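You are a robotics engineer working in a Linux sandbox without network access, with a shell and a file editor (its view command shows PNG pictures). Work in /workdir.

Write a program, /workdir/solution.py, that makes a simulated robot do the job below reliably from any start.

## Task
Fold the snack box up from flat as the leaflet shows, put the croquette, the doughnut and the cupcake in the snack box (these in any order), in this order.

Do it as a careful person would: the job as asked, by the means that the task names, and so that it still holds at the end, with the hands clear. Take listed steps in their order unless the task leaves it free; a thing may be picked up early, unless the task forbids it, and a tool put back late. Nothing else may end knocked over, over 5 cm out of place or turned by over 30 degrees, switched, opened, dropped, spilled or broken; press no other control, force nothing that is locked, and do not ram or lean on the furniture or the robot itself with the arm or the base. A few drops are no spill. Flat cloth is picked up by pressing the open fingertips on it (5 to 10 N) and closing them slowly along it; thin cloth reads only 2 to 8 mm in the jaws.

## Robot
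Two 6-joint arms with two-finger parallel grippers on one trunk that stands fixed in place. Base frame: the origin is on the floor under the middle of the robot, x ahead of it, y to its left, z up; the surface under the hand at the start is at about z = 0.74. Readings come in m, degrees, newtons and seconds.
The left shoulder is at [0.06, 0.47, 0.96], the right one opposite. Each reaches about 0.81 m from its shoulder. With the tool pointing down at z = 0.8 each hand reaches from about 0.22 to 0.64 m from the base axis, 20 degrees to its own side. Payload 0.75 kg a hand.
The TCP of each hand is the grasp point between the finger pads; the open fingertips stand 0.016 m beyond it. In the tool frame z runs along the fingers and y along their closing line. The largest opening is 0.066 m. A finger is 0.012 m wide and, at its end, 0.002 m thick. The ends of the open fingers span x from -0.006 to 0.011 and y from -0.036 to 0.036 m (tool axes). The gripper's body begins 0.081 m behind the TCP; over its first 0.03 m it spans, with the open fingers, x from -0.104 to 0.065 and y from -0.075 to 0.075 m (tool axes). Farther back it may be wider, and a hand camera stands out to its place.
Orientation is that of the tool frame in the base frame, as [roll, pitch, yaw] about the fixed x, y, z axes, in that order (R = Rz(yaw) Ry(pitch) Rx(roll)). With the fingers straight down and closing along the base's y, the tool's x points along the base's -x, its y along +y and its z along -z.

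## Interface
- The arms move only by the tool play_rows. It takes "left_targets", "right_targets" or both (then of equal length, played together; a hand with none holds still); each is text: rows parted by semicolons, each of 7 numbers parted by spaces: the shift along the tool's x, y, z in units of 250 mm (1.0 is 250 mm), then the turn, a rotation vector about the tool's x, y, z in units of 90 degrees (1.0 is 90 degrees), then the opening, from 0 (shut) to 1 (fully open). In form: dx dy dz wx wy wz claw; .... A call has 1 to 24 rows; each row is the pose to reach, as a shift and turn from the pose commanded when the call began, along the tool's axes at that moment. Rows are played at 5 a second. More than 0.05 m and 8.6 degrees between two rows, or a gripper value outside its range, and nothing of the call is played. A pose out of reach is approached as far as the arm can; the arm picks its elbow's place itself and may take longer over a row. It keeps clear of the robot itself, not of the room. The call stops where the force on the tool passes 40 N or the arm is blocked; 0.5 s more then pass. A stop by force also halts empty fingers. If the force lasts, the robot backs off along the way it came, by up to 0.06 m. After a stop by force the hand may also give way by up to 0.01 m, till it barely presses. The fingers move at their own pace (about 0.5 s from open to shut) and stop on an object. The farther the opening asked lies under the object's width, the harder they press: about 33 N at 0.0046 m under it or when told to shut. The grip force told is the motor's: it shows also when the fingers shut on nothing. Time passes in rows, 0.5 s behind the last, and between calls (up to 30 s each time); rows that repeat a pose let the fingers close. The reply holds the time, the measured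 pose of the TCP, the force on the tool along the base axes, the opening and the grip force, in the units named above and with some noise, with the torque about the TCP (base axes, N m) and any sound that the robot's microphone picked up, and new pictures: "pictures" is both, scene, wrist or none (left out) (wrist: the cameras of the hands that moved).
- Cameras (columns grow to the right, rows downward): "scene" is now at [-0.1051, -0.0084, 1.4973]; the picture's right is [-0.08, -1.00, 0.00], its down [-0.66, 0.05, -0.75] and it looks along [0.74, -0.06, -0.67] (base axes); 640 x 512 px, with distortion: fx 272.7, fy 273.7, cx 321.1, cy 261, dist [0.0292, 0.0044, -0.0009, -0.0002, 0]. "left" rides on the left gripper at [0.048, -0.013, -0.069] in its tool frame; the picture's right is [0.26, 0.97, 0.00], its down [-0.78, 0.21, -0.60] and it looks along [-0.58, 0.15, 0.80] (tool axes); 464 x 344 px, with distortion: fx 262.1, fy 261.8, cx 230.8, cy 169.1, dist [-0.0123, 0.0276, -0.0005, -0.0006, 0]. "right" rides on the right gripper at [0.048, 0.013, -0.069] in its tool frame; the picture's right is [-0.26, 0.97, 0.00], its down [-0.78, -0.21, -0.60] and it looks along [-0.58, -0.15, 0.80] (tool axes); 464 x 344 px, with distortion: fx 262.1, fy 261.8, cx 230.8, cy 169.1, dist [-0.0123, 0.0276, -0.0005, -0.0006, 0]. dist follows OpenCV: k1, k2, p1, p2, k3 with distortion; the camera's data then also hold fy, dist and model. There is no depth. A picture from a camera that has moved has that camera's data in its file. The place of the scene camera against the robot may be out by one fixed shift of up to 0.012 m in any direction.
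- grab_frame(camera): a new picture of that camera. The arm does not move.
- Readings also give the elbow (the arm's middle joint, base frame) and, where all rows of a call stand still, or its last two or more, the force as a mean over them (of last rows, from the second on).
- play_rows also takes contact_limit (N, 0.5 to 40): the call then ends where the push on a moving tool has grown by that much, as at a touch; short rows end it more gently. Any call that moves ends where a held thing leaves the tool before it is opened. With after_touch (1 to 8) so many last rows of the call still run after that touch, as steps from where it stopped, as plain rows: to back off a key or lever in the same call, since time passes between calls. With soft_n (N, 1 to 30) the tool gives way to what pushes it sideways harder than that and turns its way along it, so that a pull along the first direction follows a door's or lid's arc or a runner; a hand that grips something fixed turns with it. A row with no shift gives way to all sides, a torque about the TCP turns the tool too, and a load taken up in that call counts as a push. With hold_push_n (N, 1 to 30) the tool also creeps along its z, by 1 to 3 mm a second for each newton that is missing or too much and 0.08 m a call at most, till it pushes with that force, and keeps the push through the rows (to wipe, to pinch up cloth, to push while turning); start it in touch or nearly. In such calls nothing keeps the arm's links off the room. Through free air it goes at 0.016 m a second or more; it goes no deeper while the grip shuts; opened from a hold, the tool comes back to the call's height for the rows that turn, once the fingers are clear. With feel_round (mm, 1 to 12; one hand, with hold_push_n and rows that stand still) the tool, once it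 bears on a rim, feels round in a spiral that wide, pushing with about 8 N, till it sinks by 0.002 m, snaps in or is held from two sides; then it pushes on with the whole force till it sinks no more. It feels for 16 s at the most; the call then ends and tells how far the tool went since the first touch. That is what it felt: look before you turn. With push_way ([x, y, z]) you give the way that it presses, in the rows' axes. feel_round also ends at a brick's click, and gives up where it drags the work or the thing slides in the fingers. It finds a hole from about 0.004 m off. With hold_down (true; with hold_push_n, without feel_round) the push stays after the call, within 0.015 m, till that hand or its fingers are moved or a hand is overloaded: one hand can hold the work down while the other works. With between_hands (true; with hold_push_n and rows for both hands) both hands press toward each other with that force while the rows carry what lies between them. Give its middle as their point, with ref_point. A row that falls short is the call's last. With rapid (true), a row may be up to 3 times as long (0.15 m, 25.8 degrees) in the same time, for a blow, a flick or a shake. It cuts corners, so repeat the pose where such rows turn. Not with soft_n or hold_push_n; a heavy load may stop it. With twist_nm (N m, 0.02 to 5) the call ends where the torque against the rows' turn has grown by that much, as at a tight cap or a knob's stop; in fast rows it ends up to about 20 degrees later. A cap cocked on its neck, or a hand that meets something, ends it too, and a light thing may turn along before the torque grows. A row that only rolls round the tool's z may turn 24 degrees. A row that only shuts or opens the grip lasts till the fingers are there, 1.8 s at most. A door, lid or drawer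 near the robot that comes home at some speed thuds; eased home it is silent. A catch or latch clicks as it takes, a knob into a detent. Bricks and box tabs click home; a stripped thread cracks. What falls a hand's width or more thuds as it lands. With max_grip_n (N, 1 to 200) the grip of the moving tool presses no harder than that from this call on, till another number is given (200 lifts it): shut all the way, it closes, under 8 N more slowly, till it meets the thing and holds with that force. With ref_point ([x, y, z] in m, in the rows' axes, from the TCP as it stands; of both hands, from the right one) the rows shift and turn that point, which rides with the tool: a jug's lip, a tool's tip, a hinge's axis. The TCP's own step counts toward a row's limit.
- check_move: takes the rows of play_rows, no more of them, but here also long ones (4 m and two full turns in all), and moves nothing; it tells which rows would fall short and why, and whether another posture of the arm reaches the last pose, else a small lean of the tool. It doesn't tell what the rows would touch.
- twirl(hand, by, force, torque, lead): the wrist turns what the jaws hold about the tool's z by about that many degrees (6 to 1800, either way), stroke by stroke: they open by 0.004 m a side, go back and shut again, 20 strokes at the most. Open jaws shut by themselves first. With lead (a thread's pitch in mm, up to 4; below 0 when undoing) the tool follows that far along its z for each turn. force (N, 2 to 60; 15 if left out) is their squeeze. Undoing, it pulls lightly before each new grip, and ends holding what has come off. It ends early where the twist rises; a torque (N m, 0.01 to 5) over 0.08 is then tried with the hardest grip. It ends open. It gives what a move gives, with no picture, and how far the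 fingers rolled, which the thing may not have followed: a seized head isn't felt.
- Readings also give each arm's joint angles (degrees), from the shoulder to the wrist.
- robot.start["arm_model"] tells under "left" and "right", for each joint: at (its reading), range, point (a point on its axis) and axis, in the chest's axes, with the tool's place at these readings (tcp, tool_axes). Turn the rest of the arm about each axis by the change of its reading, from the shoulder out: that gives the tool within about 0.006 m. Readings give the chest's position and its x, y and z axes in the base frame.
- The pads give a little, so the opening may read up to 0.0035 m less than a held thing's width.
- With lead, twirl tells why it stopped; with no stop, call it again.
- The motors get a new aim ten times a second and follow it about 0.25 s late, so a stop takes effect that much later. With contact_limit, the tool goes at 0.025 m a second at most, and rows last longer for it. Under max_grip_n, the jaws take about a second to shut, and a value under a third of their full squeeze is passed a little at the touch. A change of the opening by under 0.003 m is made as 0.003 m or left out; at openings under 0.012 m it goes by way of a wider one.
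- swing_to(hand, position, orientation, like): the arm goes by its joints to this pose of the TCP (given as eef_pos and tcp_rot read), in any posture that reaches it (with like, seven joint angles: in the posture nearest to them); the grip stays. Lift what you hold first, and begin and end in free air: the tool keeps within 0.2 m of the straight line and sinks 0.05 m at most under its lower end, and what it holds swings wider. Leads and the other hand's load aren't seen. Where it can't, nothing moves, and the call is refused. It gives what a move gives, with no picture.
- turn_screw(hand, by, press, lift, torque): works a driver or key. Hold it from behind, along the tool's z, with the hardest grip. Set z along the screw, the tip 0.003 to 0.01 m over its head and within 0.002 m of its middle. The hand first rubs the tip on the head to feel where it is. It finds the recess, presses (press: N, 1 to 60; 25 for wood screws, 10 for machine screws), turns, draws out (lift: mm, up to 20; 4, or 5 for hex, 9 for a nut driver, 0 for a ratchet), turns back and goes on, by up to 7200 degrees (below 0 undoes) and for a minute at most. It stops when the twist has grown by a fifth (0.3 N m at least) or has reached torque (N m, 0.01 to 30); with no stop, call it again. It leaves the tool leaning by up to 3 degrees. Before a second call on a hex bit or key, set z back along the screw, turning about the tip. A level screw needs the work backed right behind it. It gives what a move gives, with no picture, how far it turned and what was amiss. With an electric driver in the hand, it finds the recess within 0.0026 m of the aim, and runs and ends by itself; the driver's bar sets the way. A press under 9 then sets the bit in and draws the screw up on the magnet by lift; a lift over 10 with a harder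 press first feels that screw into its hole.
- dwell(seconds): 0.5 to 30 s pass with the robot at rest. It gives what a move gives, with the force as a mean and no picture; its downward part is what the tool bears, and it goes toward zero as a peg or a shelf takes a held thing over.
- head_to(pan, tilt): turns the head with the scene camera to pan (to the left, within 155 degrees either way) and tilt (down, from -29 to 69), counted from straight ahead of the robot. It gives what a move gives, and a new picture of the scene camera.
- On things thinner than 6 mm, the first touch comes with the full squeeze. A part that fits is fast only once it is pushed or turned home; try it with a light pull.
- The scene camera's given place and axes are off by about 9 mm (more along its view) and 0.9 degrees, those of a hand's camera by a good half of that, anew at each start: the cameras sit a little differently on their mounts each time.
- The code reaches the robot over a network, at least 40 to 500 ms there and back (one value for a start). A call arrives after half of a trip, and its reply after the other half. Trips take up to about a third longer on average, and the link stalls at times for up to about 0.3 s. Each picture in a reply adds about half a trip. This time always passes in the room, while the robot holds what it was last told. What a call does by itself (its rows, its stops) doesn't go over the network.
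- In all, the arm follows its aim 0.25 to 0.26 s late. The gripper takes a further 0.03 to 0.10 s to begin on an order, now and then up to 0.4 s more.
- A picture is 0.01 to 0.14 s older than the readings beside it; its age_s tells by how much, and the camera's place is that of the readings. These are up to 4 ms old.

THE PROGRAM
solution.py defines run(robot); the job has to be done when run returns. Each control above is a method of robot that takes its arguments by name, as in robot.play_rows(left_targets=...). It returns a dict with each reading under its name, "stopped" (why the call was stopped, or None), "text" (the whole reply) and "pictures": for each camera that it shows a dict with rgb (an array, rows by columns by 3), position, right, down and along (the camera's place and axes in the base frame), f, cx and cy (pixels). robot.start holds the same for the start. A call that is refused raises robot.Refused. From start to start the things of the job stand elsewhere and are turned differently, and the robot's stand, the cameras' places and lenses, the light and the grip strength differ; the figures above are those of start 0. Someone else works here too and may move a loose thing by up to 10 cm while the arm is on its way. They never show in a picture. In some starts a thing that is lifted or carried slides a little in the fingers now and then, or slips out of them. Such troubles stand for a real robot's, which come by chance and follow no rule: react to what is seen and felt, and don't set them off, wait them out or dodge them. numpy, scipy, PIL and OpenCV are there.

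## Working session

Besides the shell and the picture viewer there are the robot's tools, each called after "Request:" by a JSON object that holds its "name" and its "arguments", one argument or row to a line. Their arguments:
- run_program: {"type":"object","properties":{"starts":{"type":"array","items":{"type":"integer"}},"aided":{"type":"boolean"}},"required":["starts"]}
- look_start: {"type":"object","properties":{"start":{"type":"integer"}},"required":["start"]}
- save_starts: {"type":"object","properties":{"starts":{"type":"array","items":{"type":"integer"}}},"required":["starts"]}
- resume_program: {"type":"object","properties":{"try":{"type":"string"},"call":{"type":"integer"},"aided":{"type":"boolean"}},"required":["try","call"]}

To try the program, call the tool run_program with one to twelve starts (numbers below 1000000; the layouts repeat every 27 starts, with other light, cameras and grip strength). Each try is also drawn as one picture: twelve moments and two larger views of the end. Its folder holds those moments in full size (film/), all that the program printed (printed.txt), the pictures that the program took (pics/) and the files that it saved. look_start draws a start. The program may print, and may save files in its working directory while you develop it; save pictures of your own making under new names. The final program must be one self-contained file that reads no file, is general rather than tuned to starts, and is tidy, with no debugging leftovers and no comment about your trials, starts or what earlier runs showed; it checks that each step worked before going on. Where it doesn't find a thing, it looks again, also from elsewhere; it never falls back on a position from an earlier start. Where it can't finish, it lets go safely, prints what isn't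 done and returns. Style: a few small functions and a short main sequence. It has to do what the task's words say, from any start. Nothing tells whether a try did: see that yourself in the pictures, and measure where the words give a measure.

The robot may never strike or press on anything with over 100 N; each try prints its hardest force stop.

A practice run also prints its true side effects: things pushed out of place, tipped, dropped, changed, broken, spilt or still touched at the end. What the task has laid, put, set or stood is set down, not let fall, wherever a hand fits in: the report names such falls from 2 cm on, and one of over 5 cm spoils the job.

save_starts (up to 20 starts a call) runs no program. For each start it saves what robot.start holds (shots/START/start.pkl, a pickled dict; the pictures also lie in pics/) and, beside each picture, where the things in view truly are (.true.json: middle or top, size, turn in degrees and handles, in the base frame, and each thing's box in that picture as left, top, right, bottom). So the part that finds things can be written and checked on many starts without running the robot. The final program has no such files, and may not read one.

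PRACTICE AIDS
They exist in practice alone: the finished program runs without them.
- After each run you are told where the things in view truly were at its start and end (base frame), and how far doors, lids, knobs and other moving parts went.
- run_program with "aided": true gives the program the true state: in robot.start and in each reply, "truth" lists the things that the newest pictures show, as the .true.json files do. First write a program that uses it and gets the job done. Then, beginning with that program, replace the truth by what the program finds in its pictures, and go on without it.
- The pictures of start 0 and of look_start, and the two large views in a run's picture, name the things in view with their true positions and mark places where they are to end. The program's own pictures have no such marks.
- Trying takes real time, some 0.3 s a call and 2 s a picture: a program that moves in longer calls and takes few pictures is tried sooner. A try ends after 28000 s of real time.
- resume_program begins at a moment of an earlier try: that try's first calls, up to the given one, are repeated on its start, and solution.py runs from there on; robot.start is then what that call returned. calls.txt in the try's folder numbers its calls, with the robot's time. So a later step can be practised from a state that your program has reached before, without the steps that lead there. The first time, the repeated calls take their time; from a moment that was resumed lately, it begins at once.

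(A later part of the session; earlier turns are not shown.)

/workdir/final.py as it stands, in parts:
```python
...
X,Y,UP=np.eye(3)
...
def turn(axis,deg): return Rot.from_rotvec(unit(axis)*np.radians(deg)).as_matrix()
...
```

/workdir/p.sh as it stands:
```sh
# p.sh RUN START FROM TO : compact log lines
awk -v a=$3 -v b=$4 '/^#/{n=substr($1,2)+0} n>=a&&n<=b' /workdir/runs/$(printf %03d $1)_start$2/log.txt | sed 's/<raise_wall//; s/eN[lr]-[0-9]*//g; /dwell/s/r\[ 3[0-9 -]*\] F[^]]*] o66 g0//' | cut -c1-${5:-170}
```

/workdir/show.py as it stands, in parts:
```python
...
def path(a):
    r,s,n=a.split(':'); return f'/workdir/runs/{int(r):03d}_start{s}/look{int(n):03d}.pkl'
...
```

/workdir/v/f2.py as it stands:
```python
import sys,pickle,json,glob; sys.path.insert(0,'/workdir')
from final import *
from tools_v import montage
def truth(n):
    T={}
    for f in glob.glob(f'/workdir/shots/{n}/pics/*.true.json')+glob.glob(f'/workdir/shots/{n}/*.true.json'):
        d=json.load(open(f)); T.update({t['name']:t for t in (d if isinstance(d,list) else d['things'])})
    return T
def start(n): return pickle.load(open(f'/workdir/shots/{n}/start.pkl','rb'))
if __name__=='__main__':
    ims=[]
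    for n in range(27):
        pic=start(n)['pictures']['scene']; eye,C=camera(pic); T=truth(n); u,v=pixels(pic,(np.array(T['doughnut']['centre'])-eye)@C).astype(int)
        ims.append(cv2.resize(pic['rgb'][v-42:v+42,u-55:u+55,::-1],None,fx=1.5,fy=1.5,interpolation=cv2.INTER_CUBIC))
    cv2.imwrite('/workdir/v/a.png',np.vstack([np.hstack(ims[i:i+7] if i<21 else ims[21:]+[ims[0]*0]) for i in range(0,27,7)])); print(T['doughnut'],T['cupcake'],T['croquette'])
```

Request:
{"name": "run_program", "arguments": {
  "starts": [1,2,3,4,5,6,8,10],
  "aided": true
}}

```text
start 1: the program ran to its end; ended at 976 s after 666 calls; force stops 1, the hardest at 40 N; side effects: none; picture: runs/075_start1/film.png
truly, at the start (base frame, m): snack box middle [0.386, 0.157, 0.741], turned -69.0 degrees; croquette middle [0.473, -0.162, 0.759], turned -86.0 degrees; snack box inside top [0.39, 0.158, 0.743], turned -69.0 degrees; doughnut middle [0.388, -0.167, 0.756], turned -86.0 degrees; cupcake middle [0.3, -0.174, 0.763], turned -86.0 degrees; snack box front wall middle [0.302, 0.124, 0.741], turned to 0.0 degrees (shut 90.0, open 0.0); snack box right front ear middle [0.347, 0.009, 0.741], turned to 0.0 degrees (shut 90.0, open 0.0); snack box right outer wall middle [0.43, 0.043, 0.741], turned to 0.0 degrees (shut 90.0, open 0.0); snack box right wall top middle [0.44, 0.017, 0.741], turned to 0.0 degrees (shut 90.0, open 0.0); snack box left front ear middle [0.258, 0.241, 0.741], turned to 0.0 degrees (shut 90.0, open 0.0); snack box back wall middle [0.471, 0.189, 0.741], turned to 0.0 degrees (shut 90.0, open 0.0); snack box left outer wall middle [0.342, 0.271, 0.741], turned to 0.0 degrees (shut 90.0, open 0.0); snack box right inner wall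 middle [0.45, -0.008, 0.741], turned to 0.0 degrees (shut 90.0, open 0.0); snack box right back ear middle [0.514, 0.073, 0.741], turned to 0.0 degrees (shut 90.0, open 0.0); snack box left wall top middle [0.333, 0.297, 0.741], turned to 0.0 degrees (shut 90.0, open 0.0); cake tray middle [0.388, -0.167, 0.746], turned -86.0 degrees
truly, at the end (base frame, m): snack box middle [0.366, 0.046, 0.741], turned 179.0 degrees; croquette middle [0.363, 0.045, 0.758], turned -91.0 degrees; snack box inside top [0.366, 0.042, 0.743], turned 179.0 degrees; doughnut middle [0.312, 0.045, 0.755], turned -131.0 degrees; cupcake middle [0.42, 0.049, 0.762], turned -134.0 degrees; snack box right wall top middle [0.271, 0.047, 0.79], turned to 83.5 degrees (shut 90.0, open 0.0); snack box right inner wall middle [0.275, 0.047, 0.767], turned to 95.6 degrees (shut 90.0, open 0.0); snack box right outer wall middle [0.268, 0.047, 0.766], turned to 89.4 degrees (shut 90.0, open 0.0); snack box front wall middle [0.367, 0.112, 0.766], turned to 89.5 degrees (shut 90.0, open 0.0); snack box back wall middle [0.365, -0.021, 0.766], turned to 90.3 degrees (shut 90.0, open 0.0); snack box left wall top middle [0.461, 0.044, 0.789], turned to 93.4 degrees (shut 90.0, open 0.0); snack box left inner wall middle [0.458, 0.044, 0.766], turned to 85.7 degrees (shut 90.0, open 0.0); snack box left outer wall middle [0.465, 0.044, 0.766], turned to 89.4 degrees (shut 90.0, open 0.0); snack box left front ear middle [0.462, 0.081, 0.765], turned to 89.6 degrees (shut 90.0, open 0.0); snack box left back ear middle [0.461, 0.007, 0.764], turned to 89.6 degrees (shut 90.0, open 0.0); cake tray middle [0.388, -0.168, 0.746], turned -86.0 degrees
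truly, parts that move: snack box front wall turns from 90 (shut) to 0 (open) degrees: 0 at the start, 0 to 144.2 on the way, 89.5 at the end; snack box right front ear turns from 90 (shut) to 0 (open) degrees: 0 at the start, -17.2 to 136.3 on the way, 89.6 at the end; snack box right outer wall turns from 90 (shut) to 0 (open) degrees: 0 at the start, 0 to 90.9 on the way, 89.4 at the end; snack box right wall top turns from 90 (shut) to 0 (open) degrees: 0 at the start, -0.1 to 99.3 on the way, 83.5 at the end; snack box left front ear turns from 90 (shut) to 0 (open) degrees: 0 at the start, -17.2 to 135 on the way, 89.6 at the end; snack box back wall turns from 90 (shut) to 0 (open) degrees: 0 at the start, 0 to 128 on the way, 90.3 at the end; snack box left outer wall turns from 90 (shut) to 0 (open) degrees: 0 at the start, 0 to 90.7 on the way, 89.4 at the end; snack box right inner wall turns from 90 (shut) to 0 (open) degrees: 0 at the start, -0.1 to 109 on the way, 95.6 at the end

start 2: the program ran to its end; ended at 903 s after 610 calls; force stops 0; side effects: none; picture: runs/075_start2/film.png
truly, at the start (base frame, m): snack box middle [0.42, 0.098, 0.741], turned -82.0 degrees; croquette middle [0.436, -0.241, 0.759], turned 42.0 degrees; snack box inside top [0.424, 0.099, 0.743], turned -82.0 degrees; doughnut middle [0.493, -0.305, 0.756], turned 42.0 degrees; cupcake middle [0.551, -0.371, 0.763], turned 42.0 degrees; snack box front wall middle [0.331, 0.086, 0.741], turned to 0.0 degrees (shut 90.0, open 0.0); snack box right front ear middle [0.349, -0.037, 0.741], turned to 0.0 degrees (shut 90.0, open 0.0); snack box right outer wall middle [0.437, -0.023, 0.741], turned to 0.0 degrees (shut 90.0, open 0.0); snack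 box right wall top middle [0.441, -0.05, 0.741], turned to 0.0 degrees (shut 90.0, open 0.0); snack box right inner wall middle [0.445, -0.077, 0.741], turned to 0.0 degrees (shut 90.0, open 0.0); snack box left front ear middle [0.315, 0.209, 0.741], turned to 0.0 degrees (shut 90.0, open 0.0); snack box back wall middle [0.51, 0.111, 0.741], turned to 0.0 degrees (shut 90.0, open 0.0); snack box left outer wall middle [0.404, 0.219, 0.741], turned to 0.0 degrees (shut 90.0, open 0.0); snack box right back ear middle [0.526, -0.013, 0.741], turned to 0.0 degrees (shut 90.0, open 0.0); snack box left wall top middle [0.4, 0.247, 0.741], turned to 0.0 degrees (shut 90.0, open 0.0); snack box left inner wall middle [0.396, 0.273, 0.741], turned to 0.0 degrees (shut 90.0, open 0.0)
truly, at the end (base frame, m): snack box middle [0.387, 0.022, 0.741], turned -177.0 degrees; croquette middle [0.383, 0.028, 0.758], turned 94.0 degrees; snack box inside top [0.388, 0.018, 0.743], turned -177.0 degrees; doughnut middle [0.44, 0.022, 0.755], turned 23.0 degrees; cupcake middle [0.332, 0.016, 0.762], turned 30.0 degrees; snack box right wall top middle [0.292, 0.017, 0.789], turned to 93.1 degrees (shut 90.0, open 0.0); snack box right inner wall middle [0.296, 0.017, 0.766], turned to 86.0 degrees (shut 90.0, open 0.0); snack box right outer wall middle [0.289, 0.016, 0.766], turned to 89.4 degrees (shut 90.0, open 0.0); snack box front wall middle [0.384, 0.088, 0.766], turned to 89.5 degrees (shut 90.0, open 0.0); snack box back wall middle [0.391, -0.045, 0.766], turned to 90.2 degrees (shut 90.0, open 0.0); snack box left wall top middle [0.483, 0.027, 0.79], turned to 85.5 degrees (shut 90.0, open 0.0); snack box left inner wall middle [0.479, 0.027, 0.766], turned to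 93.6 degrees (shut 90.0, open 0.0); snack box left front ear middle [0.48, 0.064, 0.765], turned to 89.6 degrees (shut 90.0, open 0.0); snack box left outer wall middle [0.486, 0.027, 0.766], turned to 89.4 degrees (shut 90.0, open 0.0); snack box left back ear middle [0.484, -0.01, 0.764], turned to 89.6 degrees (shut 90.0, open 0.0); cake tray middle [0.492, -0.305, 0.746], turned 42.0 degrees
truly, parts that move: snack box front wall turns from 90 (shut) to 0 (open) degrees: 0 at the start, 0 to 141 on the way, 89.5 at the end; snack box right front ear turns from 90 (shut) to 0 (open) degrees: 0 at the start, -9.6 to 138.5 on the way, 89.6 at the end; snack box right outer wall turns from 90 (shut) to 0 (open) degrees: 0 at the start, 0 to 92 on the way, 89.4 at the end; snack box right wall top turns from 90 (shut) to 0 (open) degrees: 0 at the start, -0.1 to 98.3 on the way, 93.1 at the end; snack box right inner wall turns from 90 (shut) to 0 (open) degrees: 0 at the start, 0 to 109.2 on the way, 86 at the end; snack box left front ear turns from 90 (shut) to 0 (open) degrees: 0 at the start, -9.6 to 136.1 on the way, 89.6 at the end; snack box back wall turns from 90 (shut) to 0 (open) degrees: 0 at the start, 0 to 130.4 on the way, 90.2 at the end; snack box left outer wall turns from 90 (shut) to 0 (open) degrees: 0 at the start, 0 to 90.6 on the way, 89.4 at the end

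start 3: the program ran to its end; ended at 1199 s after 679 calls; force stops 1, the hardest at 40 N; side effects: none; picture: runs/075_start3/film.png
truly, at the start (base frame, m): snack box middle [0.355, 0.102, 0.741], turned 69.0 degrees; croquette middle [0.459, -0.357, 0.759], turned -43.0 degrees; snack box inside top [0.351, 0.103, 0.743], turned 69.0 degrees; doughnut middle [0.4, -0.419, 0.756], turned -43.0 degrees; cupcake middle [0.34, -0.483, 0.763], turned -43.0 degrees; snack box left outer wall middle [0.311, -0.013, 0.741], turned to 0.0 degrees (shut 90.0, open 0.0); snack box left wall top middle [0.301, -0.038, 0.741], turned to 0.0 degrees (shut 90.0, open 0.0); snack box left back ear middle [0.227, 0.017, 0.741], turned to 0.0 degrees (shut 90.0, open 0.0); snack box left inner wall middle [0.292, -0.064, 0.741], turned to 0.0 degrees (shut 90.0, open 0.0); snack box left front ear middle [0.394, -0.046, 0.741], turned to 0.0 degrees (shut 90.0, open 0.0); snack box back wall middle [0.27, 0.134, 0.741], turned to 0.0 degrees (shut 90.0, open 0.0); snack box front wall middle [0.439, 0.069, 0.741], turned to 0.0 degrees (shut 90.0, open 0.0); cake tray middle [0.4, -0.419, 0.746], turned -43.0 degrees; snack box right outer wall middle [0.398, 0.216, 0.741], turned to 0.0 degrees (shut 90.0, open 0.0); snack box right back ear middle [0.316, 0.25, 0.741], turned to 0.0 degrees (shut 90.0, open 0.0); snack box right wall top middle [0.408, 0.242, 0.741], turned to 0.0 degrees (shut 90.0, open 0.0)
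truly, at the end (base frame, m): snack box middle [0.377, 0.024, 0.741], turned 3.0 degrees; croquette middle [0.365, 0.029, 0.758], turned 94.0 degrees; snack box inside top [0.377, 0.028, 0.743], turned 3.0 degrees; doughnut middle [0.427, 0.026, 0.755], turned -47.0 degrees; cupcake middle [0.316, 0.017, 0.762], turned -41.0 degrees; snack box left wall top middle [0.282, 0.019, 0.789], turned to 91.3 degrees (shut 90.0, open 0.0); snack box left inner wall middle [0.286, 0.019, 0.766], turned to 87.9 degrees (shut 90.0, open 0.0); snack box left outer wall middle [0.279, 0.019, 0.766], turned to 89.4 degrees (shut 90.0, open 0.0); snack box back wall middle [0.374, 0.09, 0.766], turned to 89.4 degrees (shut 90.0, open 0.0); snack box front wall middle [0.38, -0.043, 0.766], turned to 90.3 degrees (shut 90.0, open 0.0); snack box right wall top middle [0.472, 0.028, 0.789], turned to 91.2 degrees (shut 90.0, open 0.0); snack box right inner wall middle [0.468, 0.028, 0.766], turned to 87.9 degrees (shut 90.0, open 0.0); snack box right back ear middle [0.47, 0.066, 0.765], turned to 89.6 degrees (shut 90.0, open 0.0); snack box right outer wall middle [0.476, 0.029, 0.766], turned to 89.4 degrees (shut 90.0, open 0.0); snack box right front ear middle [0.474, -0.009, 0.764], turned to 89.6 degrees (shut 90.0, open 0.0); snack box leaflet middle [0.658, 0.024, 0.873], turned -91.0 degrees
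truly, parts that move: snack box left outer wall turns from 90 (shut) to 0 (open) degrees: 0 at the start, -0.2 to 90.8 on the way, 89.4 at the end; snack box left wall top turns from 90 (shut) to 0 (open) degrees: 0 at the start, -0.1 to 99.5 on the way, 91.3 at the end; snack box left back ear turns from 90 (shut) to 0 (open) degrees: 0 at the start, -17.6 to 139.9 on the way, 89.6 at the end; snack box left inner wall turns from 90 (shut) to 0 (open) degrees: 0 at the start, 0 to 109.5 on the way, 87.9 at the end; snack box left front ear turns from 90 (shut) to 0 (open) degrees: 0 at the start, 0 to 130.1 on the way, 89.6 at the end; snack box back wall turns from 90 (shut) to 0 (open) degrees: 0 at the start, 0 to 144.4 on the way, 89.4 at the end; snack box front wall turns from 90 (shut) to 0 (open) degrees: 0 at the start, 0 to 125.7 on the way, 90.3 at the end; snack box right outer wall turns from 90 (shut) to 0 (open) degrees: 0 at the start, 0 to 90.6 on the way, 89.4 at the end

start 4: the program ran to its end; ended at 974 s after 631 calls; force stops 0; side effects: none; picture: runs/075_start4/film.png
truly, at the start (base frame, m): snack box middle [0.435, 0.036, 0.741], turned 133.0 degrees; croquette middle [0.503, -0.386, 0.759], turned -82.0 degrees; snack box inside top [0.432, 0.033, 0.743], turned 133.0 degrees; doughnut middle [0.419, -0.397, 0.756], turned -82.0 degrees; cupcake middle [0.331, -0.408, 0.763], turned -82.0 degrees; snack box back wall middle [0.369, -0.026, 0.741], turned to 0.0 degrees (shut 90.0, open 0.0); snack box right back ear middle [0.285, 0.065, 0.741], turned to 0.0 degrees (shut 90.0, open 0.0); snack box right outer wall middle [0.351, 0.125, 0.741], turned to 0.0 degrees (shut 90.0, open 0.0); snack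 box right wall top middle [0.332, 0.145, 0.741], turned to 0.0 degrees (shut 90.0, open 0.0); snack box right inner wall middle [0.314, 0.165, 0.741], turned to 0.0 degrees (shut 90.0, open 0.0); snack box left back ear middle [0.455, -0.116, 0.741], turned to 0.0 degrees (shut 90.0, open 0.0); snack box front wall middle [0.501, 0.098, 0.741], turned to 0.0 degrees (shut 90.0, open 0.0); snack box left outer wall middle [0.519, -0.053, 0.741], turned to 0.0 degrees (shut 90.0, open 0.0); snack box right front ear middle [0.415, 0.188, 0.741], turned to 0.0 degrees (shut 90.0, open 0.0); cake tray middle [0.419, -0.397, 0.746], turned -82.0 degrees; snack box left wall top middle [0.537, -0.073, 0.741], turned to 0.0 degrees (shut 90.0, open 0.0)
truly, at the end (base frame, m): snack box middle [0.377, 0.024, 0.741], turned -1.0 degrees; croquette middle [0.376, 0.026, 0.758], turned -90.0 degrees; snack box inside top [0.377, 0.028, 0.743], turned -1.0 degrees; doughnut middle [0.321, 0.02, 0.755], turned -89.0 degrees; cupcake middle [0.426, 0.026, 0.762], turned -87.0 degrees; snack box left wall top middle [0.282, 0.026, 0.79], turned to 81.8 degrees (shut 90.0, open 0.0); snack box left inner wall middle [0.286, 0.026, 0.767], turned to 97.2 degrees (shut 90.0, open 0.0); snack box left outer wall middle [0.279, 0.026, 0.766], turned to 89.5 degrees (shut 90.0, open 0.0); snack box back wall middle [0.378, 0.091, 0.766], turned to 89.4 degrees (shut 90.0, open 0.0); snack box front wall middle [0.376, -0.042, 0.766], turned to 90.6 degrees (shut 90.0, open 0.0); snack box right wall top middle [0.472, 0.023, 0.79], turned to 81.1 degrees (shut 90.0, open 0.0); snack box right inner wall middle [0.469, 0.023, 0.767], turned to 98.0 degrees (shut 90.0, open 0.0);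 snack box right back ear middle [0.473, 0.06, 0.765], turned to 89.6 degrees (shut 90.0, open 0.0); snack box right outer wall middle [0.476, 0.023, 0.766], turned to 89.5 degrees (shut 90.0, open 0.0); snack box right front ear middle [0.472, -0.014, 0.764], turned to 89.6 degrees (shut 90.0, open 0.0)
truly, parts that move: snack box back wall turns from 90 (shut) to 0 (open) degrees: 0 at the start, 0 to 142.9 on the way, 89.4 at the end; snack box right back ear turns from 90 (shut) to 0 (open) degrees: 0 at the start, -13.6 to 140 on the way, 89.6 at the end; snack box right outer wall turns from 90 (shut) to 0 (open) degrees: 0 at the start, 0 to 90.6 on the way, 89.5 at the end; snack box right wall top turns from 90 (shut) to 0 (open) degrees: 0 at the start, -0.1 to 100.1 on the way, 81.1 at the end; snack box right inner wall turns from 90 (shut) to 0 (open) degrees: 0 at the start, 0 to 110.7 on the way, 98 at the end; snack box left back ear turns from 90 (shut) to 0 (open) degrees: 0 at the start, -13.6 to 134.1 on the way, 89.6 at the end; snack box front wall turns from 90 (shut) to 0 (open) degrees: 0 at the start, 0 to 126.7 on the way, 90.6 at the end; snack box left outer wall turns from 90 (shut) to 0 (open) degrees: 0 at the start, 0 to 90.7 on the way, 89.5 at the end

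start 5: the program ran to its end; ended at 1113 s after 670 calls; force stops 1, the hardest at 40 N; side effects: none; picture: runs/075_start5/film.png
truly, at the start (base frame, m): snack box middle [0.481, 0.195, 0.741], turned -94.0 degrees; croquette middle [0.545, -0.131, 0.759], turned -33.0 degrees; snack box inside top [0.485, 0.195, 0.743], turned -94.0 degrees; doughnut middle [0.499, -0.202, 0.756], turned -33.0 degrees; cupcake middle [0.451, -0.276, 0.763], turned -33.0 degrees; cake tray middle [0.499, -0.202, 0.746], turned -33.0 degrees; snack box right inner wall middle [0.47, 0.018, 0.741], turned to 0.0 degrees (shut 90.0, open 0.0); snack box right wall top middle [0.471, 0.045, 0.741], turned to 0.0 degrees (shut 90.0, open 0.0); snack box right front ear middle [0.384, 0.076, 0.741], turned to 0.0 degrees (shut 90.0, open 0.0); snack box right outer wall middle [0.473, 0.073, 0.741], turned to 0.0 degrees (shut 90.0, open 0.0); snack box front wall middle [0.39, 0.2, 0.741], turned to 0.0 degrees (shut 90.0, open 0.0); snack box right back ear middle [0.562, 0.065, 0.741], turned to 0.0 degrees (shut 90.0, open 0.0); snack box left front ear middle [0.399, 0.324, 0.741], turned to 0.0 degrees (shut 90.0, open 0.0); snack box left outer wall middle [0.488, 0.317, 0.741], turned to 0.0 degrees (shut 90.0, open 0.0)
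truly, at the end (base frame, m): snack box middle [0.39, 0.031, 0.741], turned -180.0 degrees; croquette middle [0.386, 0.035, 0.758], turned 97.0 degrees; snack box inside top [0.39, 0.027, 0.743], turned -180.0 degrees; doughnut middle [0.335, 0.03, 0.755], turned -63.0 degrees; cupcake middle [0.441, 0.035, 0.762], turned -58.0 degrees; snack box right wall top middle [0.294, 0.03, 0.79], turned to 83.0 degrees (shut 90.0, open 0.0); snack box right inner wall middle [0.298, 0.03, 0.767], turned to 96.1 degrees (shut 90.0, open 0.0); snack box right outer wall middle [0.291, 0.03, 0.766], turned to 89.4 degrees (shut 90.0, open 0.0); snack box front wall middle [0.389, 0.097, 0.766], turned to 89.5 degrees (shut 90.0, open 0.0); snack box back wall middle [0.39, -0.036, 0.766], turned to 90.7 degrees (shut 90.0, open 0.0); snack box left wall top middle [0.485, 0.031, 0.789], turned to 93.4 degrees (shut 90.0, open 0.0); snack box left inner wall middle [0.481, 0.031, 0.766], turned to 85.7 degrees (shut 90.0, open 0.0); snack box left outer wall middle [0.488, 0.031, 0.766], turned to 89.4 degrees (shut 90.0, open 0.0); snack box left front ear middle [0.485, 0.068, 0.765], turned to 89.6 degrees (shut 90.0, open 0.0); snack box left back ear middle [0.485, -0.006, 0.764], turned to 89.6 degrees (shut 90.0, open 0.0); cake tray middle [0.499, -0.202, 0.746], turned -33.0 degrees
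truly, parts that move: snack box right inner wall turns from 90 (shut) to 0 (open) degrees: 0 at the start, -0.5 to 107 on the way, 96.1 at the end; snack box right wall top turns from 90 (shut) to 0 (open) degrees: 0 at the start, -0.1 to 99.7 on the way, 83 at the end; snack box right front ear turns from 90 (shut) to 0 (open) degrees: 0 at the start, -16.1 to 134.3 on the way, 89.6 at the end; snack box right outer wall turns from 90 (shut) to 0 (open) degrees: 0 at the start, 0 to 92.2 on the way, 89.4 at the end; snack box front wall turns from 90 (shut) to 0 (open) degrees: 0 at the start, 0 to 143.8 on the way, 89.5 at the end; snack box right back ear turns from 90 (shut) to 0 (open) degrees: 0 at the start, 0 to 136.7 on the way, 89.6 at the end; snack box left front ear turns from 90 (shut) to 0 (open) degrees: 0 at the start, -16.1 to 143.4 on the way, 89.6 at the end; snack box left outer wall turns from 90 (shut) to 0 (open) degrees: 0 at the start, 0 to 90.6 on the way, 89.4 at the end

start 6: the program ran to its end; ended at 1106 s after 618 calls; force stops 0; side effects: none; picture: runs/075_start6/film.png
truly, at the start (base frame, m): snack box middle [0.392, 0.104, 0.741], turned -93.0 degrees; croquette middle [0.49, -0.304, 0.759], turned -103.0 degrees; snack box inside top [0.396, 0.104, 0.743], turned -93.0 degrees; doughnut middle [0.407, -0.285, 0.756], turned -103.0 degrees; cupcake middle [0.321, -0.265, 0.763], turned -103.0 degrees; cake tray middle [0.407, -0.285, 0.746], turned -103.0 degrees; snack box right front ear middle [0.295, -0.015, 0.741], turned to 0.0 degrees (shut 90.0, open 0.0); snack box front wall middle [0.301, 0.109, 0.741], turned to 0.0 degrees (shut 90.0, open 0.0); snack box right outer wall middle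 [0.384, -0.018, 0.741], turned to 0.0 degrees (shut 90.0, open 0.0); snack box right wall top middle [0.383, -0.046, 0.741], turned to 0.0 degrees (shut 90.0, open 0.0); snack box right inner wall middle [0.381, -0.073, 0.741], turned to 0.0 degrees (shut 90.0, open 0.0); snack box right back ear middle [0.473, -0.025, 0.741], turned to 0.0 degrees (shut 90.0, open 0.0); snack box left front ear middle [0.31, 0.233, 0.741], turned to 0.0 degrees (shut 90.0, open 0.0); snack box back wall middle [0.482, 0.098, 0.741], turned to 0.0 degrees (shut 90.0, open 0.0); snack box left outer wall middle [0.399, 0.226, 0.741], turned to 0.0 degrees (shut 90.0, open 0.0); snack box left wall top middle [0.401, 0.254, 0.741], turned to 0.0 degrees (shut 90.0, open 0.0)
truly, at the end (base frame, m): snack box middle [0.383, 0.04, 0.741], turned -179.0 degrees; croquette middle [0.38, 0.043, 0.758], turned -89.0 degrees; snack box inside top [0.383, 0.036, 0.743], turned -179.0 degrees; doughnut middle [0.438, 0.046, 0.755], turned -131.0 degrees; cupcake middle [0.326, 0.04, 0.762], turned -141.0 degrees; snack box right wall top middle [0.288, 0.038, 0.79], turned to 81.2 degrees (shut 90.0, open 0.0); snack box right inner wall middle [0.292, 0.038, 0.767], turned to 97.9 degrees (shut 90.0, open 0.0); snack box right outer wall middle [0.285, 0.038, 0.766], turned to 89.5 degrees (shut 90.0, open 0.0); snack box front wall middle [0.382, 0.107, 0.766], turned to 89.5 degrees (shut 90.0, open 0.0); snack box back wall middle [0.385, -0.026, 0.766], turned to 90.2 degrees (shut 90.0, open 0.0); snack box left wall top middle [0.478, 0.042, 0.79], turned to 86.0 degrees (shut 90.0, open 0.0); snack box left inner wall middle [0.475, 0.042, 0.766], turned to 93.1 degrees (shut 90.0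, open 0.0); snack box left front ear middle [0.477, 0.08, 0.765], turned to 89.6 degrees (shut 90.0, open 0.0); snack box left outer wall middle [0.482, 0.042, 0.766], turned to 89.4 degrees (shut 90.0, open 0.0); snack box left back ear middle [0.479, 0.005, 0.764], turned to 89.6 degrees (shut 90.0, open 0.0); cake tray middle [0.407, -0.286, 0.746], turned -103.0 degrees
truly, parts that move: snack box right front ear turns from 90 (shut) to 0 (open) degrees: 0 at the start, -7.2 to 138.1 on the way, 89.6 at the end; snack box front wall turns from 90 (shut) to 0 (open) degrees: 0 at the start, 0 to 137.9 on the way, 89.5 at the end; snack box right outer wall turns from 90 (shut) to 0 (open) degrees: 0 at the start, 0 to 91.4 on the way, 89.5 at the end; snack box right wall top turns from 90 (shut) to 0 (open) degrees: 0 at the start, -0.1 to 98.4 on the way, 81.2 at the end; snack box right inner wall turns from 90 (shut) to 0 (open) degrees: 0 at the start, 0 to 108.6 on the way, 97.9 at the end; snack box right back ear turns from 90 (shut) to 0 (open) degrees: 0 at the start, 0 to 138.5 on the way, 89.6 at the end; snack box left front ear turns from 90 (shut) to 0 (open) degrees: 0 at the start, -7.2 to 138.5 on the way, 89.6 at the end; snack box back wall turns from 90 (shut) to 0 (open) degrees: 0 at the start, 0 to 129.3 on the way, 90.2 at the end

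start 8: the program ran to its end; ended at 991 s after 602 calls; force stops 0; side effects: none; picture: runs/075_start8/film.png
truly, at the start (base frame, m): snack box middle [0.378, 0.18, 0.741], turned -109.0 degrees; croquette middle [0.311, -0.274, 0.759], turned 96.0 degrees; snack box inside top [0.382, 0.179, 0.743], turned -109.0 degrees; doughnut middle [0.396, -0.265, 0.756], turned 96.0 degrees; cupcake middle [0.483, -0.255, 0.763], turned 96.0 degrees; snack box right outer wall middle [0.338, 0.065, 0.741], turned to 0.0 degrees (shut 90.0, open 0.0); snack box front wall middle [0.293, 0.21, 0.741], turned to 0.0 degrees (shut 90.0, open 0.0); snack box right front ear middle [0.253, 0.092, 0.741], turned to 0.0 degrees (shut 90.0, open 0.0); snack box right wall top middle [0.329, 0.039, 0.741], turned to 0.0 degrees (shut 90.0, open 0.0); snack box right inner wall middle [0.321, 0.013, 0.741], turned to 0.0 degrees (shut 90.0, open 0.0); snack box back wall middle [0.464, 0.151, 0.741], turned to 0.0 degrees (shut 90.0, open 0.0); snack box right back ear middle [0.422, 0.034, 0.741], turned to 0.0 degrees (shut 90.0, open 0.0); snack box left outer wall middle [0.418, 0.296, 0.741], turned to 0.0 degrees (shut 90.0, open 0.0); snack box left front ear middle [0.335, 0.327, 0.741], turned to 0.0 degrees (shut 90.0, open 0.0); snack box left wall top middle [0.427, 0.322, 0.741], turned to 0.0 degrees (shut 90.0, open 0.0); snack box left back ear middle [0.503, 0.268, 0.741], turned to 0.0 degrees (shut 90.0, open 0.0)
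truly, at the end (base frame, m): snack box middle [0.388, 0.027, 0.741], turned -176.0 degrees; croquette middle [0.38, 0.031, 0.758], turned 95.0 degrees; snack box inside top [0.388, 0.023, 0.743], turned -176.0 degrees; doughnut middle [0.441, 0.032, 0.755], turned 72.0 degrees; cupcake middle [0.327, 0.023, 0.762], turned 76.0 degrees; snack box right wall top middle [0.293, 0.021, 0.79], turned to 83.3 degrees (shut 90.0, open 0.0); snack box right inner wall middle [0.297, 0.021, 0.767], turned to 95.8 degrees (shut 90.0, open 0.0); snack box right outer wall middle [0.29, 0.021, 0.766], turned to 89.4 degrees (shut 90.0, open 0.0); snack box front wall middle [0.384, 0.094, 0.766], turned to 89.5 degrees (shut 90.0, open 0.0); snack box back wall middle [0.392, -0.039, 0.766], turned to 90.1 degrees (shut 90.0, open 0.0); snack box left wall top middle [0.483, 0.033, 0.789], turned to 92.6 degrees (shut 90.0, open 0.0); snack box left inner wall middle [0.479, 0.033, 0.766], turned to 86.6 degrees (shut 90.0, open 0.0); snack box left outer wall middle [0.486, 0.033, 0.766], turned to 89.4 degrees (shut 90.0, open 0.0); snack box left front ear middle [0.481, 0.07, 0.765], turned to 89.6 degrees (shut 90.0, open 0.0); snack box left back ear middle [0.485, -0.004, 0.764], turned to 89.6 degrees (shut 90.0, open 0.0); cake tray middle [0.395, -0.265, 0.746], turned 96.0 degrees
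truly, parts that move: snack box right outer wall turns from 90 (shut) to 0 (open) degrees: 0 at the start, 0 to 90.8 on the way, 89.4 at the end; snack box front wall turns from 90 (shut) to 0 (open) degrees: 0 at the start, 0 to 143.2 on the way, 89.5 at the end; snack box right front ear turns from 90 (shut) to 0 (open) degrees: 0 at the start, -14.3 to 138.5 on the way, 89.6 at the end; snack box right wall top turns from 90 (shut) to 0 (open) degrees: 0 at the start, -0.1 to 99.1 on the way, 83.3 at the end; snack box right inner wall turns from 90 (shut) to 0 (open) degrees: 0 at the start, 0 to 100.5 on the way, 95.8 at the end; snack box back wall turns from 90 (shut) to 0 (open) degrees: 0 at the start, 0 to 129.1 on the way, 90.1 at the end; snack box right back ear turns from 90 (shut) to 0 (open) degrees: 0 at the start, 0 to 135.6 on the way, 89.6 at the end; snack box left outer wall turns from 90 (shut) to 0 (open) degrees: 0 at the start, 0 to 90.6 on the way, 89.4 at the end

start 10: the program ran to its end; ended at 915 s after 625 calls; force stops 0; side effects: none; picture: runs/075_start10/film.png
truly, at the start (base frame, m): snack box middle [0.435, 0.247, 0.741], turned -80.0 degrees; croquette middle [0.476, -0.111, 0.759], turned -66.0 degrees; snack box inside top [0.439, 0.248, 0.743], turned -80.0 degrees; doughnut middle [0.398, -0.145, 0.756], turned -66.0 degrees; cupcake middle [0.318, -0.181, 0.763], turned -66.0 degrees; snack box front wall middle [0.346, 0.231, 0.741], turned to 0.0 degrees (shut 90.0, open 0.0); snack box right front ear middle [0.368, 0.109, 0.741], turned to 0.0 degrees (shut 90.0, open 0.0); snack box right outer wall middle [0.456, 0.126, 0.741], turned to 0.0 degrees (shut 90.0, open 0.0); snack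 box right wall top middle [0.461, 0.099, 0.741], turned to 0.0 degrees (shut 90.0, open 0.0); snack box right inner wall middle [0.465, 0.073, 0.741], turned to 0.0 degrees (shut 90.0, open 0.0); cake tray middle [0.398, -0.145, 0.746], turned -66.0 degrees; snack box back wall middle [0.525, 0.262, 0.741], turned to 0.0 degrees (shut 90.0, open 0.0); snack box right back ear middle [0.544, 0.14, 0.741], turned to 0.0 degrees (shut 90.0, open 0.0); snack box left front ear middle [0.326, 0.354, 0.741], turned to 0.0 degrees (shut 90.0, open 0.0); snack box left outer wall middle [0.415, 0.368, 0.741], turned to 0.0 degrees (shut 90.0, open 0.0); snack box left wall top middle [0.41, 0.395, 0.741], turned to 0.0 degrees (shut 90.0, open 0.0)
truly, at the end (base frame, m): snack box middle [0.374, 0.011, 0.741], turned -178.0 degrees; croquette middle [0.377, 0.016, 0.758], turned -89.0 degrees; snack box inside top [0.374, 0.007, 0.743], turned -178.0 degrees; doughnut middle [0.327, 0.008, 0.755], turned -109.0 degrees; cupcake middle [0.433, 0.011, 0.762], turned -106.0 degrees; snack box right wall top middle [0.279, 0.007, 0.79], turned to 81.1 degrees (shut 90.0, open 0.0); snack box right inner wall middle [0.283, 0.008, 0.767], turned to 97.9 degrees (shut 90.0, open 0.0); snack box right outer wall middle [0.276, 0.007, 0.766], turned to 89.5 degrees (shut 90.0, open 0.0); snack box front wall middle [0.372, 0.077, 0.766], turned to 89.4 degrees (shut 90.0, open 0.0); snack box back wall middle [0.376, -0.055, 0.766], turned to 90.8 degrees (shut 90.0, open 0.0); snack box left wall top middle [0.469, 0.014, 0.79], turned to 87.9 degrees (shut 90.0, open 0.0); snack box left inner wall middle [0.466, 0.014, 0.766], turned to 91.3 degrees (shut 90.0, open 0.0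); snack box left front ear middle [0.468, 0.051, 0.765], turned to 89.6 degrees (shut 90.0, open 0.0); snack box left outer wall middle [0.473, 0.014, 0.766], turned to 89.4 degrees (shut 90.0, open 0.0); cake tray middle [0.403, -0.171, 0.746], turned -73.0 degrees; snack box leaflet middle [0.708, 0.235, 0.873], turned -92.0 degrees
truly, parts that move: snack box front wall turns from 90 (shut) to 0 (open) degrees: 0 at the start, 0 to 143.1 on the way, 89.4 at the end; snack box right front ear turns from 90 (shut) to 0 (open) degrees: 0 at the start, -14 to 134.7 on the way, 89.6 at the end; snack box right outer wall turns from 90 (shut) to 0 (open) degrees: 0 at the start, -1.1 to 90.9 on the way, 89.5 at the end; snack box right wall top turns from 90 (shut) to 0 (open) degrees: 0 at the start, 0 to 99.3 on the way, 81.1 at the end; snack box right inner wall turns from 90 (shut) to 0 (open) degrees: 0 at the start, 0 to 110.2 on the way, 97.9 at the end; snack box back wall turns from 90 (shut) to 0 (open) degrees: 0 at the start, 0 to 131.6 on the way, 90.8 at the end; snack box right back ear turns from 90 (shut) to 0 (open) degrees: 0 at the start, 0 to 136.3 on the way, 89.6 at the end; snack box left front ear turns from 90 (shut) to 0 (open) degrees: 0 at the start, -14 to 133.2 on the way, 89.6 at the end
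```

```bash
cd /workdir && cp final.py final_075.py && for s in 1 2 3 4 5 6 8 10; do echo "S$s: $(grep -c 'lever_wall.*wait\|lever_wall' runs/075_start$s/log.txt | head -1) $(grep '^==' runs/075_start$s/out.txt | awk '{printf "%s ",$3}')"; grep '^ !' runs/075_start$s/out.txt | grep -v "held thing\|click" | sed 's/\[[0-9 ]*y[-0-9 t]*\].*stopped/stopped/' | cut -c1-150; grep "look#" runs/075_start$s/out.txt | grep -v "q0.[89]\|q1" | cut -c1-100; done
```

```text
S1: 125 #13 #82 #91 #233 #250 #299 #328 #338 #380 #400 #450 #475 #485 #520 #535 #578 #622 #666 
 ! #199 298s drag:300<raise_wall l[342 364 19] F[2 0 4] o0 g0 stopped in row 7 (left hand): the force on the tool passed its limit a 
 look#299 d[ 2 -3] y-0 dz-1 w[-0.3 1.6] q0.78 F89/89
 look#328 d[-3 -4] y0 dz1 w[-0.8 2.4] q0.79 F91/90 or50/48
 look#448 d[ 9 -6] y4 dz2 w[ 1.6 -2.5] q0.63 
 look#520 d[6 2] y2 dz2 w[ 2.5 -3.5] q0.79 
S2: 91 #13 #82 #91 #170 #185 #236 #266 #276 #318 #340 #390 #418 #428 #460 #474 #516 #565 #610 
S3: 123 #11 #78 #87 #231 #247 #296 #321 #331 #375 #399 #449 #479 #489 #527 #542 #586 #634 #679 
 ! #117 213s lever_wall:320<raise_wall l[477 306 23] F[-3 1 2] o58 g0 stopped in row 4 (left hand): the force on the tool passed its limit a 
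 look#249 d[ 4 -11] y0 dz1 w[-0.4 -2.7] q0.77 F87/85
 look#331 d[ 1 -7] y-0 dz-3 w[-0.5 -2.8] q0.77 F89/88 or49/48
 look#385 d[ 2 -4] y1 dz-2 w[-0.4 -3.3] q0.68 
 look#387 d[ 1 -4] y1 dz-4 w[-0.2 -3.2] q0.66 
 look#584 d[-6 -2] y1 dz-2 w[ 3.2 -0.3] q0.78 
S4: 94 #12 #81 #89 #192 #209 #258 #287 #297 #338 #359 #407 #435 #445 #480 #495 #539 #586 #631 
S5: 95 #13 #80 #89 #174 #190 #237 #265 #275 #381 #402 #450 #475 #485 #520 #534 #577 #624 #670 
 ! #303 529s follow:234<roll_flap r[390 -25 62] F[2 3 4] o45 g0 stopped in row 4 (right hand): the force on the tool passed its limit 
S6: 95 #11 #99 #108 #188 #204 #250 #275 #285 #332 #354 #402 #427 #437 #472 #487 #526 #573 #618 
S8: 96 #11 #84 #93 #172 #188 #238 #261 #271 #315 #336 #384 #411 #421 #455 #469 #509 #556 #602 
 look#338 d[15 1] y4 dz-3 w[ 0.7 -1.1] q0.67 
S10: 112 #11 #104 #113 #199 #215 #266 #289 #297 #341 #363 #411 #438 #448 #482 #497 #538 #580 #625 
 look#365 d[-6 5] y-0 dz4 w[-1.5 -0.3] q0.79 
```

View /workdir/runs/075_start10/film.png

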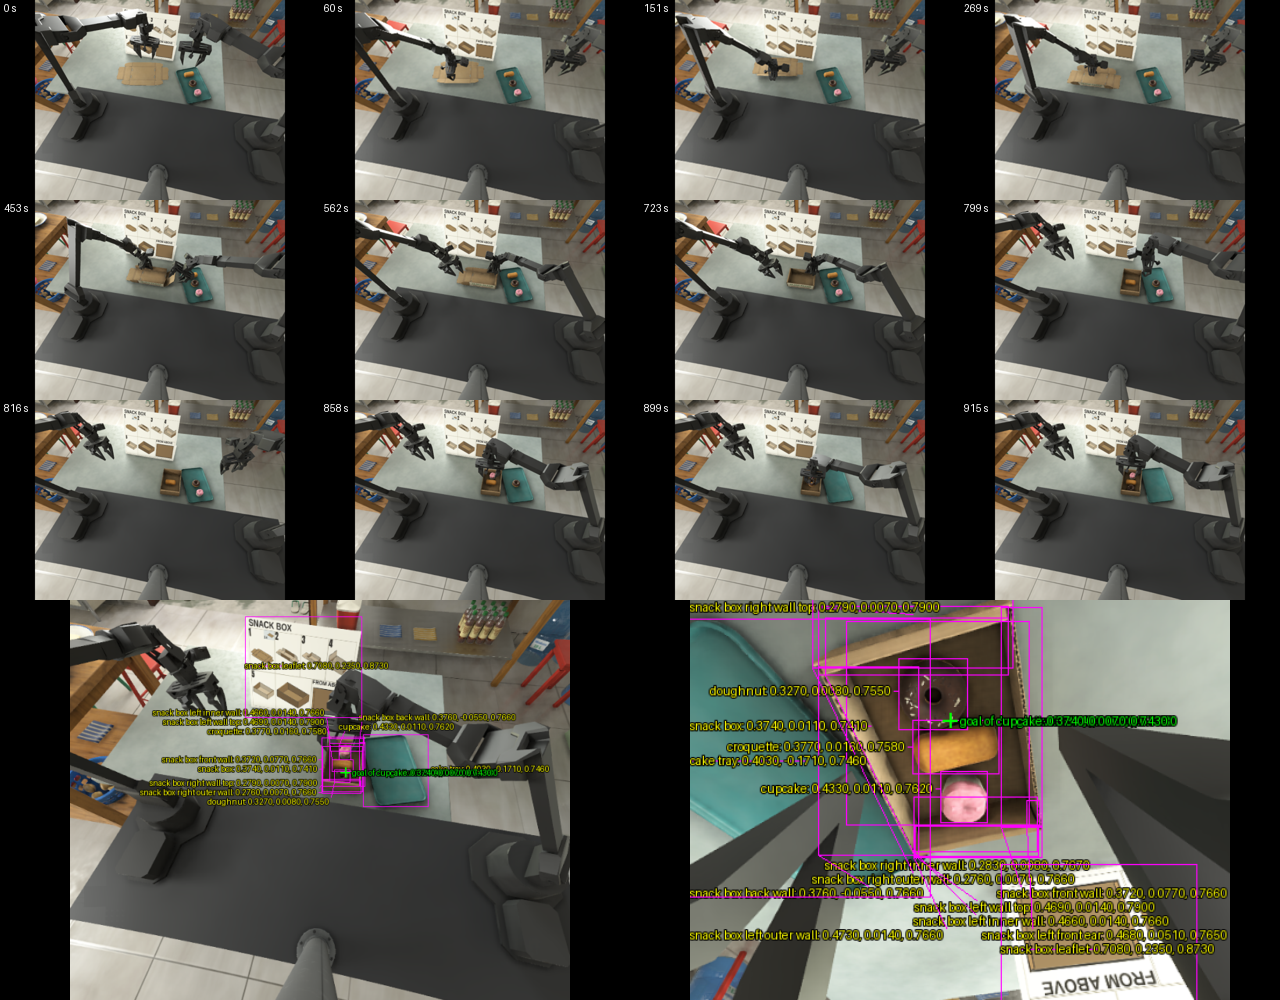

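```bash
cd /workdir && cat > v/t1.py <<'E'
import sys; sys.path.insert(0,'/workdir/v')
from f2 import *
for n in range(27):
    T=truth(n); t=T['cake tray']; b=T['snack box']
    if n==0: print(t)
    a,c=t['size'][:2]; g=np.stack(np.meshgrid(np.linspace(-.5,.5,60)*a,np.linspace(-.5,.5,60)*c,[0.]),-1).reshape(-1,3)@turn(UP,t['yaw']).T+t['centre']
    x=max(.38,max(b['centre'][0]-.04,.4)-.05)
    top=lambda lo,hi: g[(g[:,0]>lo)&(g[:,0]<hi),1].max()*1e3
    if top(.2,.55)>-90: print(n,'end need y',round(top(x-.1,x+.1)+69),' roll need',round(top(.315,.455)+100),'hold1 flap need',round(top(.32,.46)+203),'max',round(top(0,1)),'x',x)
E
python3 v/t1.py; sed -n '/== slide1/,/== roll1/p' runs/075_start5/out.txt | cut -c1-150; grep -n "^#19[5-9] " runs/075_start1/log.txt | cut -c1-140; grep -n "look#" runs/075_start1/log.txt | sed -n 5,16p | cut -c1-100
```

```text
{'name': 'cake tray', 'centre': [0.498, -0.286, 0.746], 'size': [0.18, 0.3, 0.013], 'yaw': -73.0, 'tilt': 0, 'foot_top_z': [0.74, 0.753], 'box': [-7, 80, 8, 103]}
1 end need y -2  roll need 28 hold1 flap need 131 max -67 x 0.38
== slide1 #275 485s [379 76 y0] F85 N79 or48 eFr82 eNr78
 ! #303 529s follow:234<roll_flap r[390 -25 62] F[2 3 4] o45 g0 [384 77 y0] F86 N86 or90 sr92 ir7 eFr90 eNr90 stopped in row 4 (right hand): the force
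  roll_flap #309 1.0 o0 [384 76 y1] F86 N86 or89 sr70 eFr90 eNr90
  seat_tabs #331  o4 [383 76 y0] F85 N84 or25 sr55 eFr74 eNr78
  roll_flap #365 1.0 o10 [387 59 y4] F85 N86 or90 sr71 ir107 eFr90 eNr90
 ! #368 636s seat_tabs:463<lock_end r[374 -37 27] F[-3 -4 17] o9 g15 [386 59 y3] F84 N86 or90 sr80 ir100 eFr90 eNr90 heard: click, click
  seat_tabs #379  o3 [386 62 y1 t1] F86 N88 or89 sr83 ir96 eFr90 eNr90
== roll1 #381 654s [386 63 y1 t2] F87 N88 or89 sr83 ir96 eFr90 eNr90
208:#195 292s settle:226<touch_down l[310 366 35] F[2 1 1] o33 g0 [307 304 y0] F25 N83 eNl-4 eNr-4 
209:#196 293s settle:229<touch_down l[302 369 30] F[2 1 1] o21 g0 [307 304 y0] F25 N83 eNl-4 eNr-4 
210:#197 295s touch_down:296<drag l[300 369 19] F[-1 -1 2] o0 g0 [309 304 y0] F25 N83 eNl-4 eNr-4 touch 
211:#198 296s drag:299<raise_wall l[300 370 19] F[-6 2 18] o0 g0 [309 304 y0] F25 N83 eNl-4 eNr-4 
212:#199 298s drag:300<raise_wall l[342 364 19] F[2 0 4] o0 g0 [326 302 y-1] F25 N83 eNl-4 eNr-4 stopped in row 7 (left hand): the force on 
103:>>  look#93 d[0 4] y4 dz-3 w[-0.2 -1.4] q0.99 F1/1 N82/84
138:>>  look#127 d[-6 7] y0 dz-3 w[-0.1 -0.4] q0.99 F8/13 N82/84
172:>>  look#160 d[-6 8] y0 dz-1 w[ 0.3 -0.3] q0.97 F17/21 N82/83
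206:>>  look#193 d[-5 8] y1 dz-0 w[ 0.4 -0.8] q0.96 F22/25 N82/83
216:>>  look#202 d[-5 9] y1 dz0 w[ 0.4 -0.8] q0.97 F21/25 N82/83
227:>>  look#212 d[-6 8] y1 dz-1 w[ 0.3 -0.5] q0.94 F19/24 N82/83
253:>>  look#235 d[-1 -1] y-1 dz-3 w[ 2. -3.4] q0.95 F76/75 N81/83
272:>>  look#252 d[-3 -4] y2 dz-0 w[-0.9 1.7] q0.83 F88/88
320:>>  look#299 d[ 2 -3] y-0 dz-1 w[-0.3 1.6] q0.78 F89/89
351:>>  look#328 d[-3 -4] y0 dz1 w[-0.8 2.4] q0.79 F91/90 or50/48
363:>>  look#338 d[-1 -5] y1 dz2 w[-0.8 2.4] q0.91 F90/89 or49/47
409:>>  look#380 d[ 0 -6] y-1 dz0 w[-0.4 2.3] q0.96 Traceback (most recent call last):
  File "/workdir/v/t1.py", line 4, in <module>
    T=truth(n); t=T['cake tray']; b=T['snack box']
                  ~^^^^^^^^^^^^^
KeyError: 'cake tray'
```

```bash
cd /workdir && sed -i "s/T=truth(n); t=T\['cake tray'\];/T=truth(n); t=T.get('cake tray') or dict(size=[.18,.3],centre=T['doughnut']['centre'],yaw=T['doughnut']['yaw']);/" v/t1.py && python3 v/t1.py | tail -n +2; ./p.sh 075 1 127 160 110 | sed 's/ eN.*//; s/ N8.*//' ; ./p.sh 075 5 296 306 150
```

```text
1 end need y -2  roll need 28 hold1 flap need 131 max -67 x 0.38
5 end need y 16  roll need -8 hold1 flap need 103 max -27 x 0.391
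10 end need y 59  roll need 78 hold1 flap need 183 max -2 x 0.38
12 end need y 17  roll need 25 hold1 flap need 132 max -38 x 0.38
18 end need y 2  roll need 33 hold1 flap need 136 max -67 x 0.38
19 end need y -14  roll need -10 hold1 flap need 97 max -83 x 0.404awk: fatal: cannot open file `/workdir/runs/061_start1/log.txt' for reading: No such file or directory
awk: fatal: cannot open file `/workdir/runs/061_start5/log.txt' for reading: No such file or directory
```

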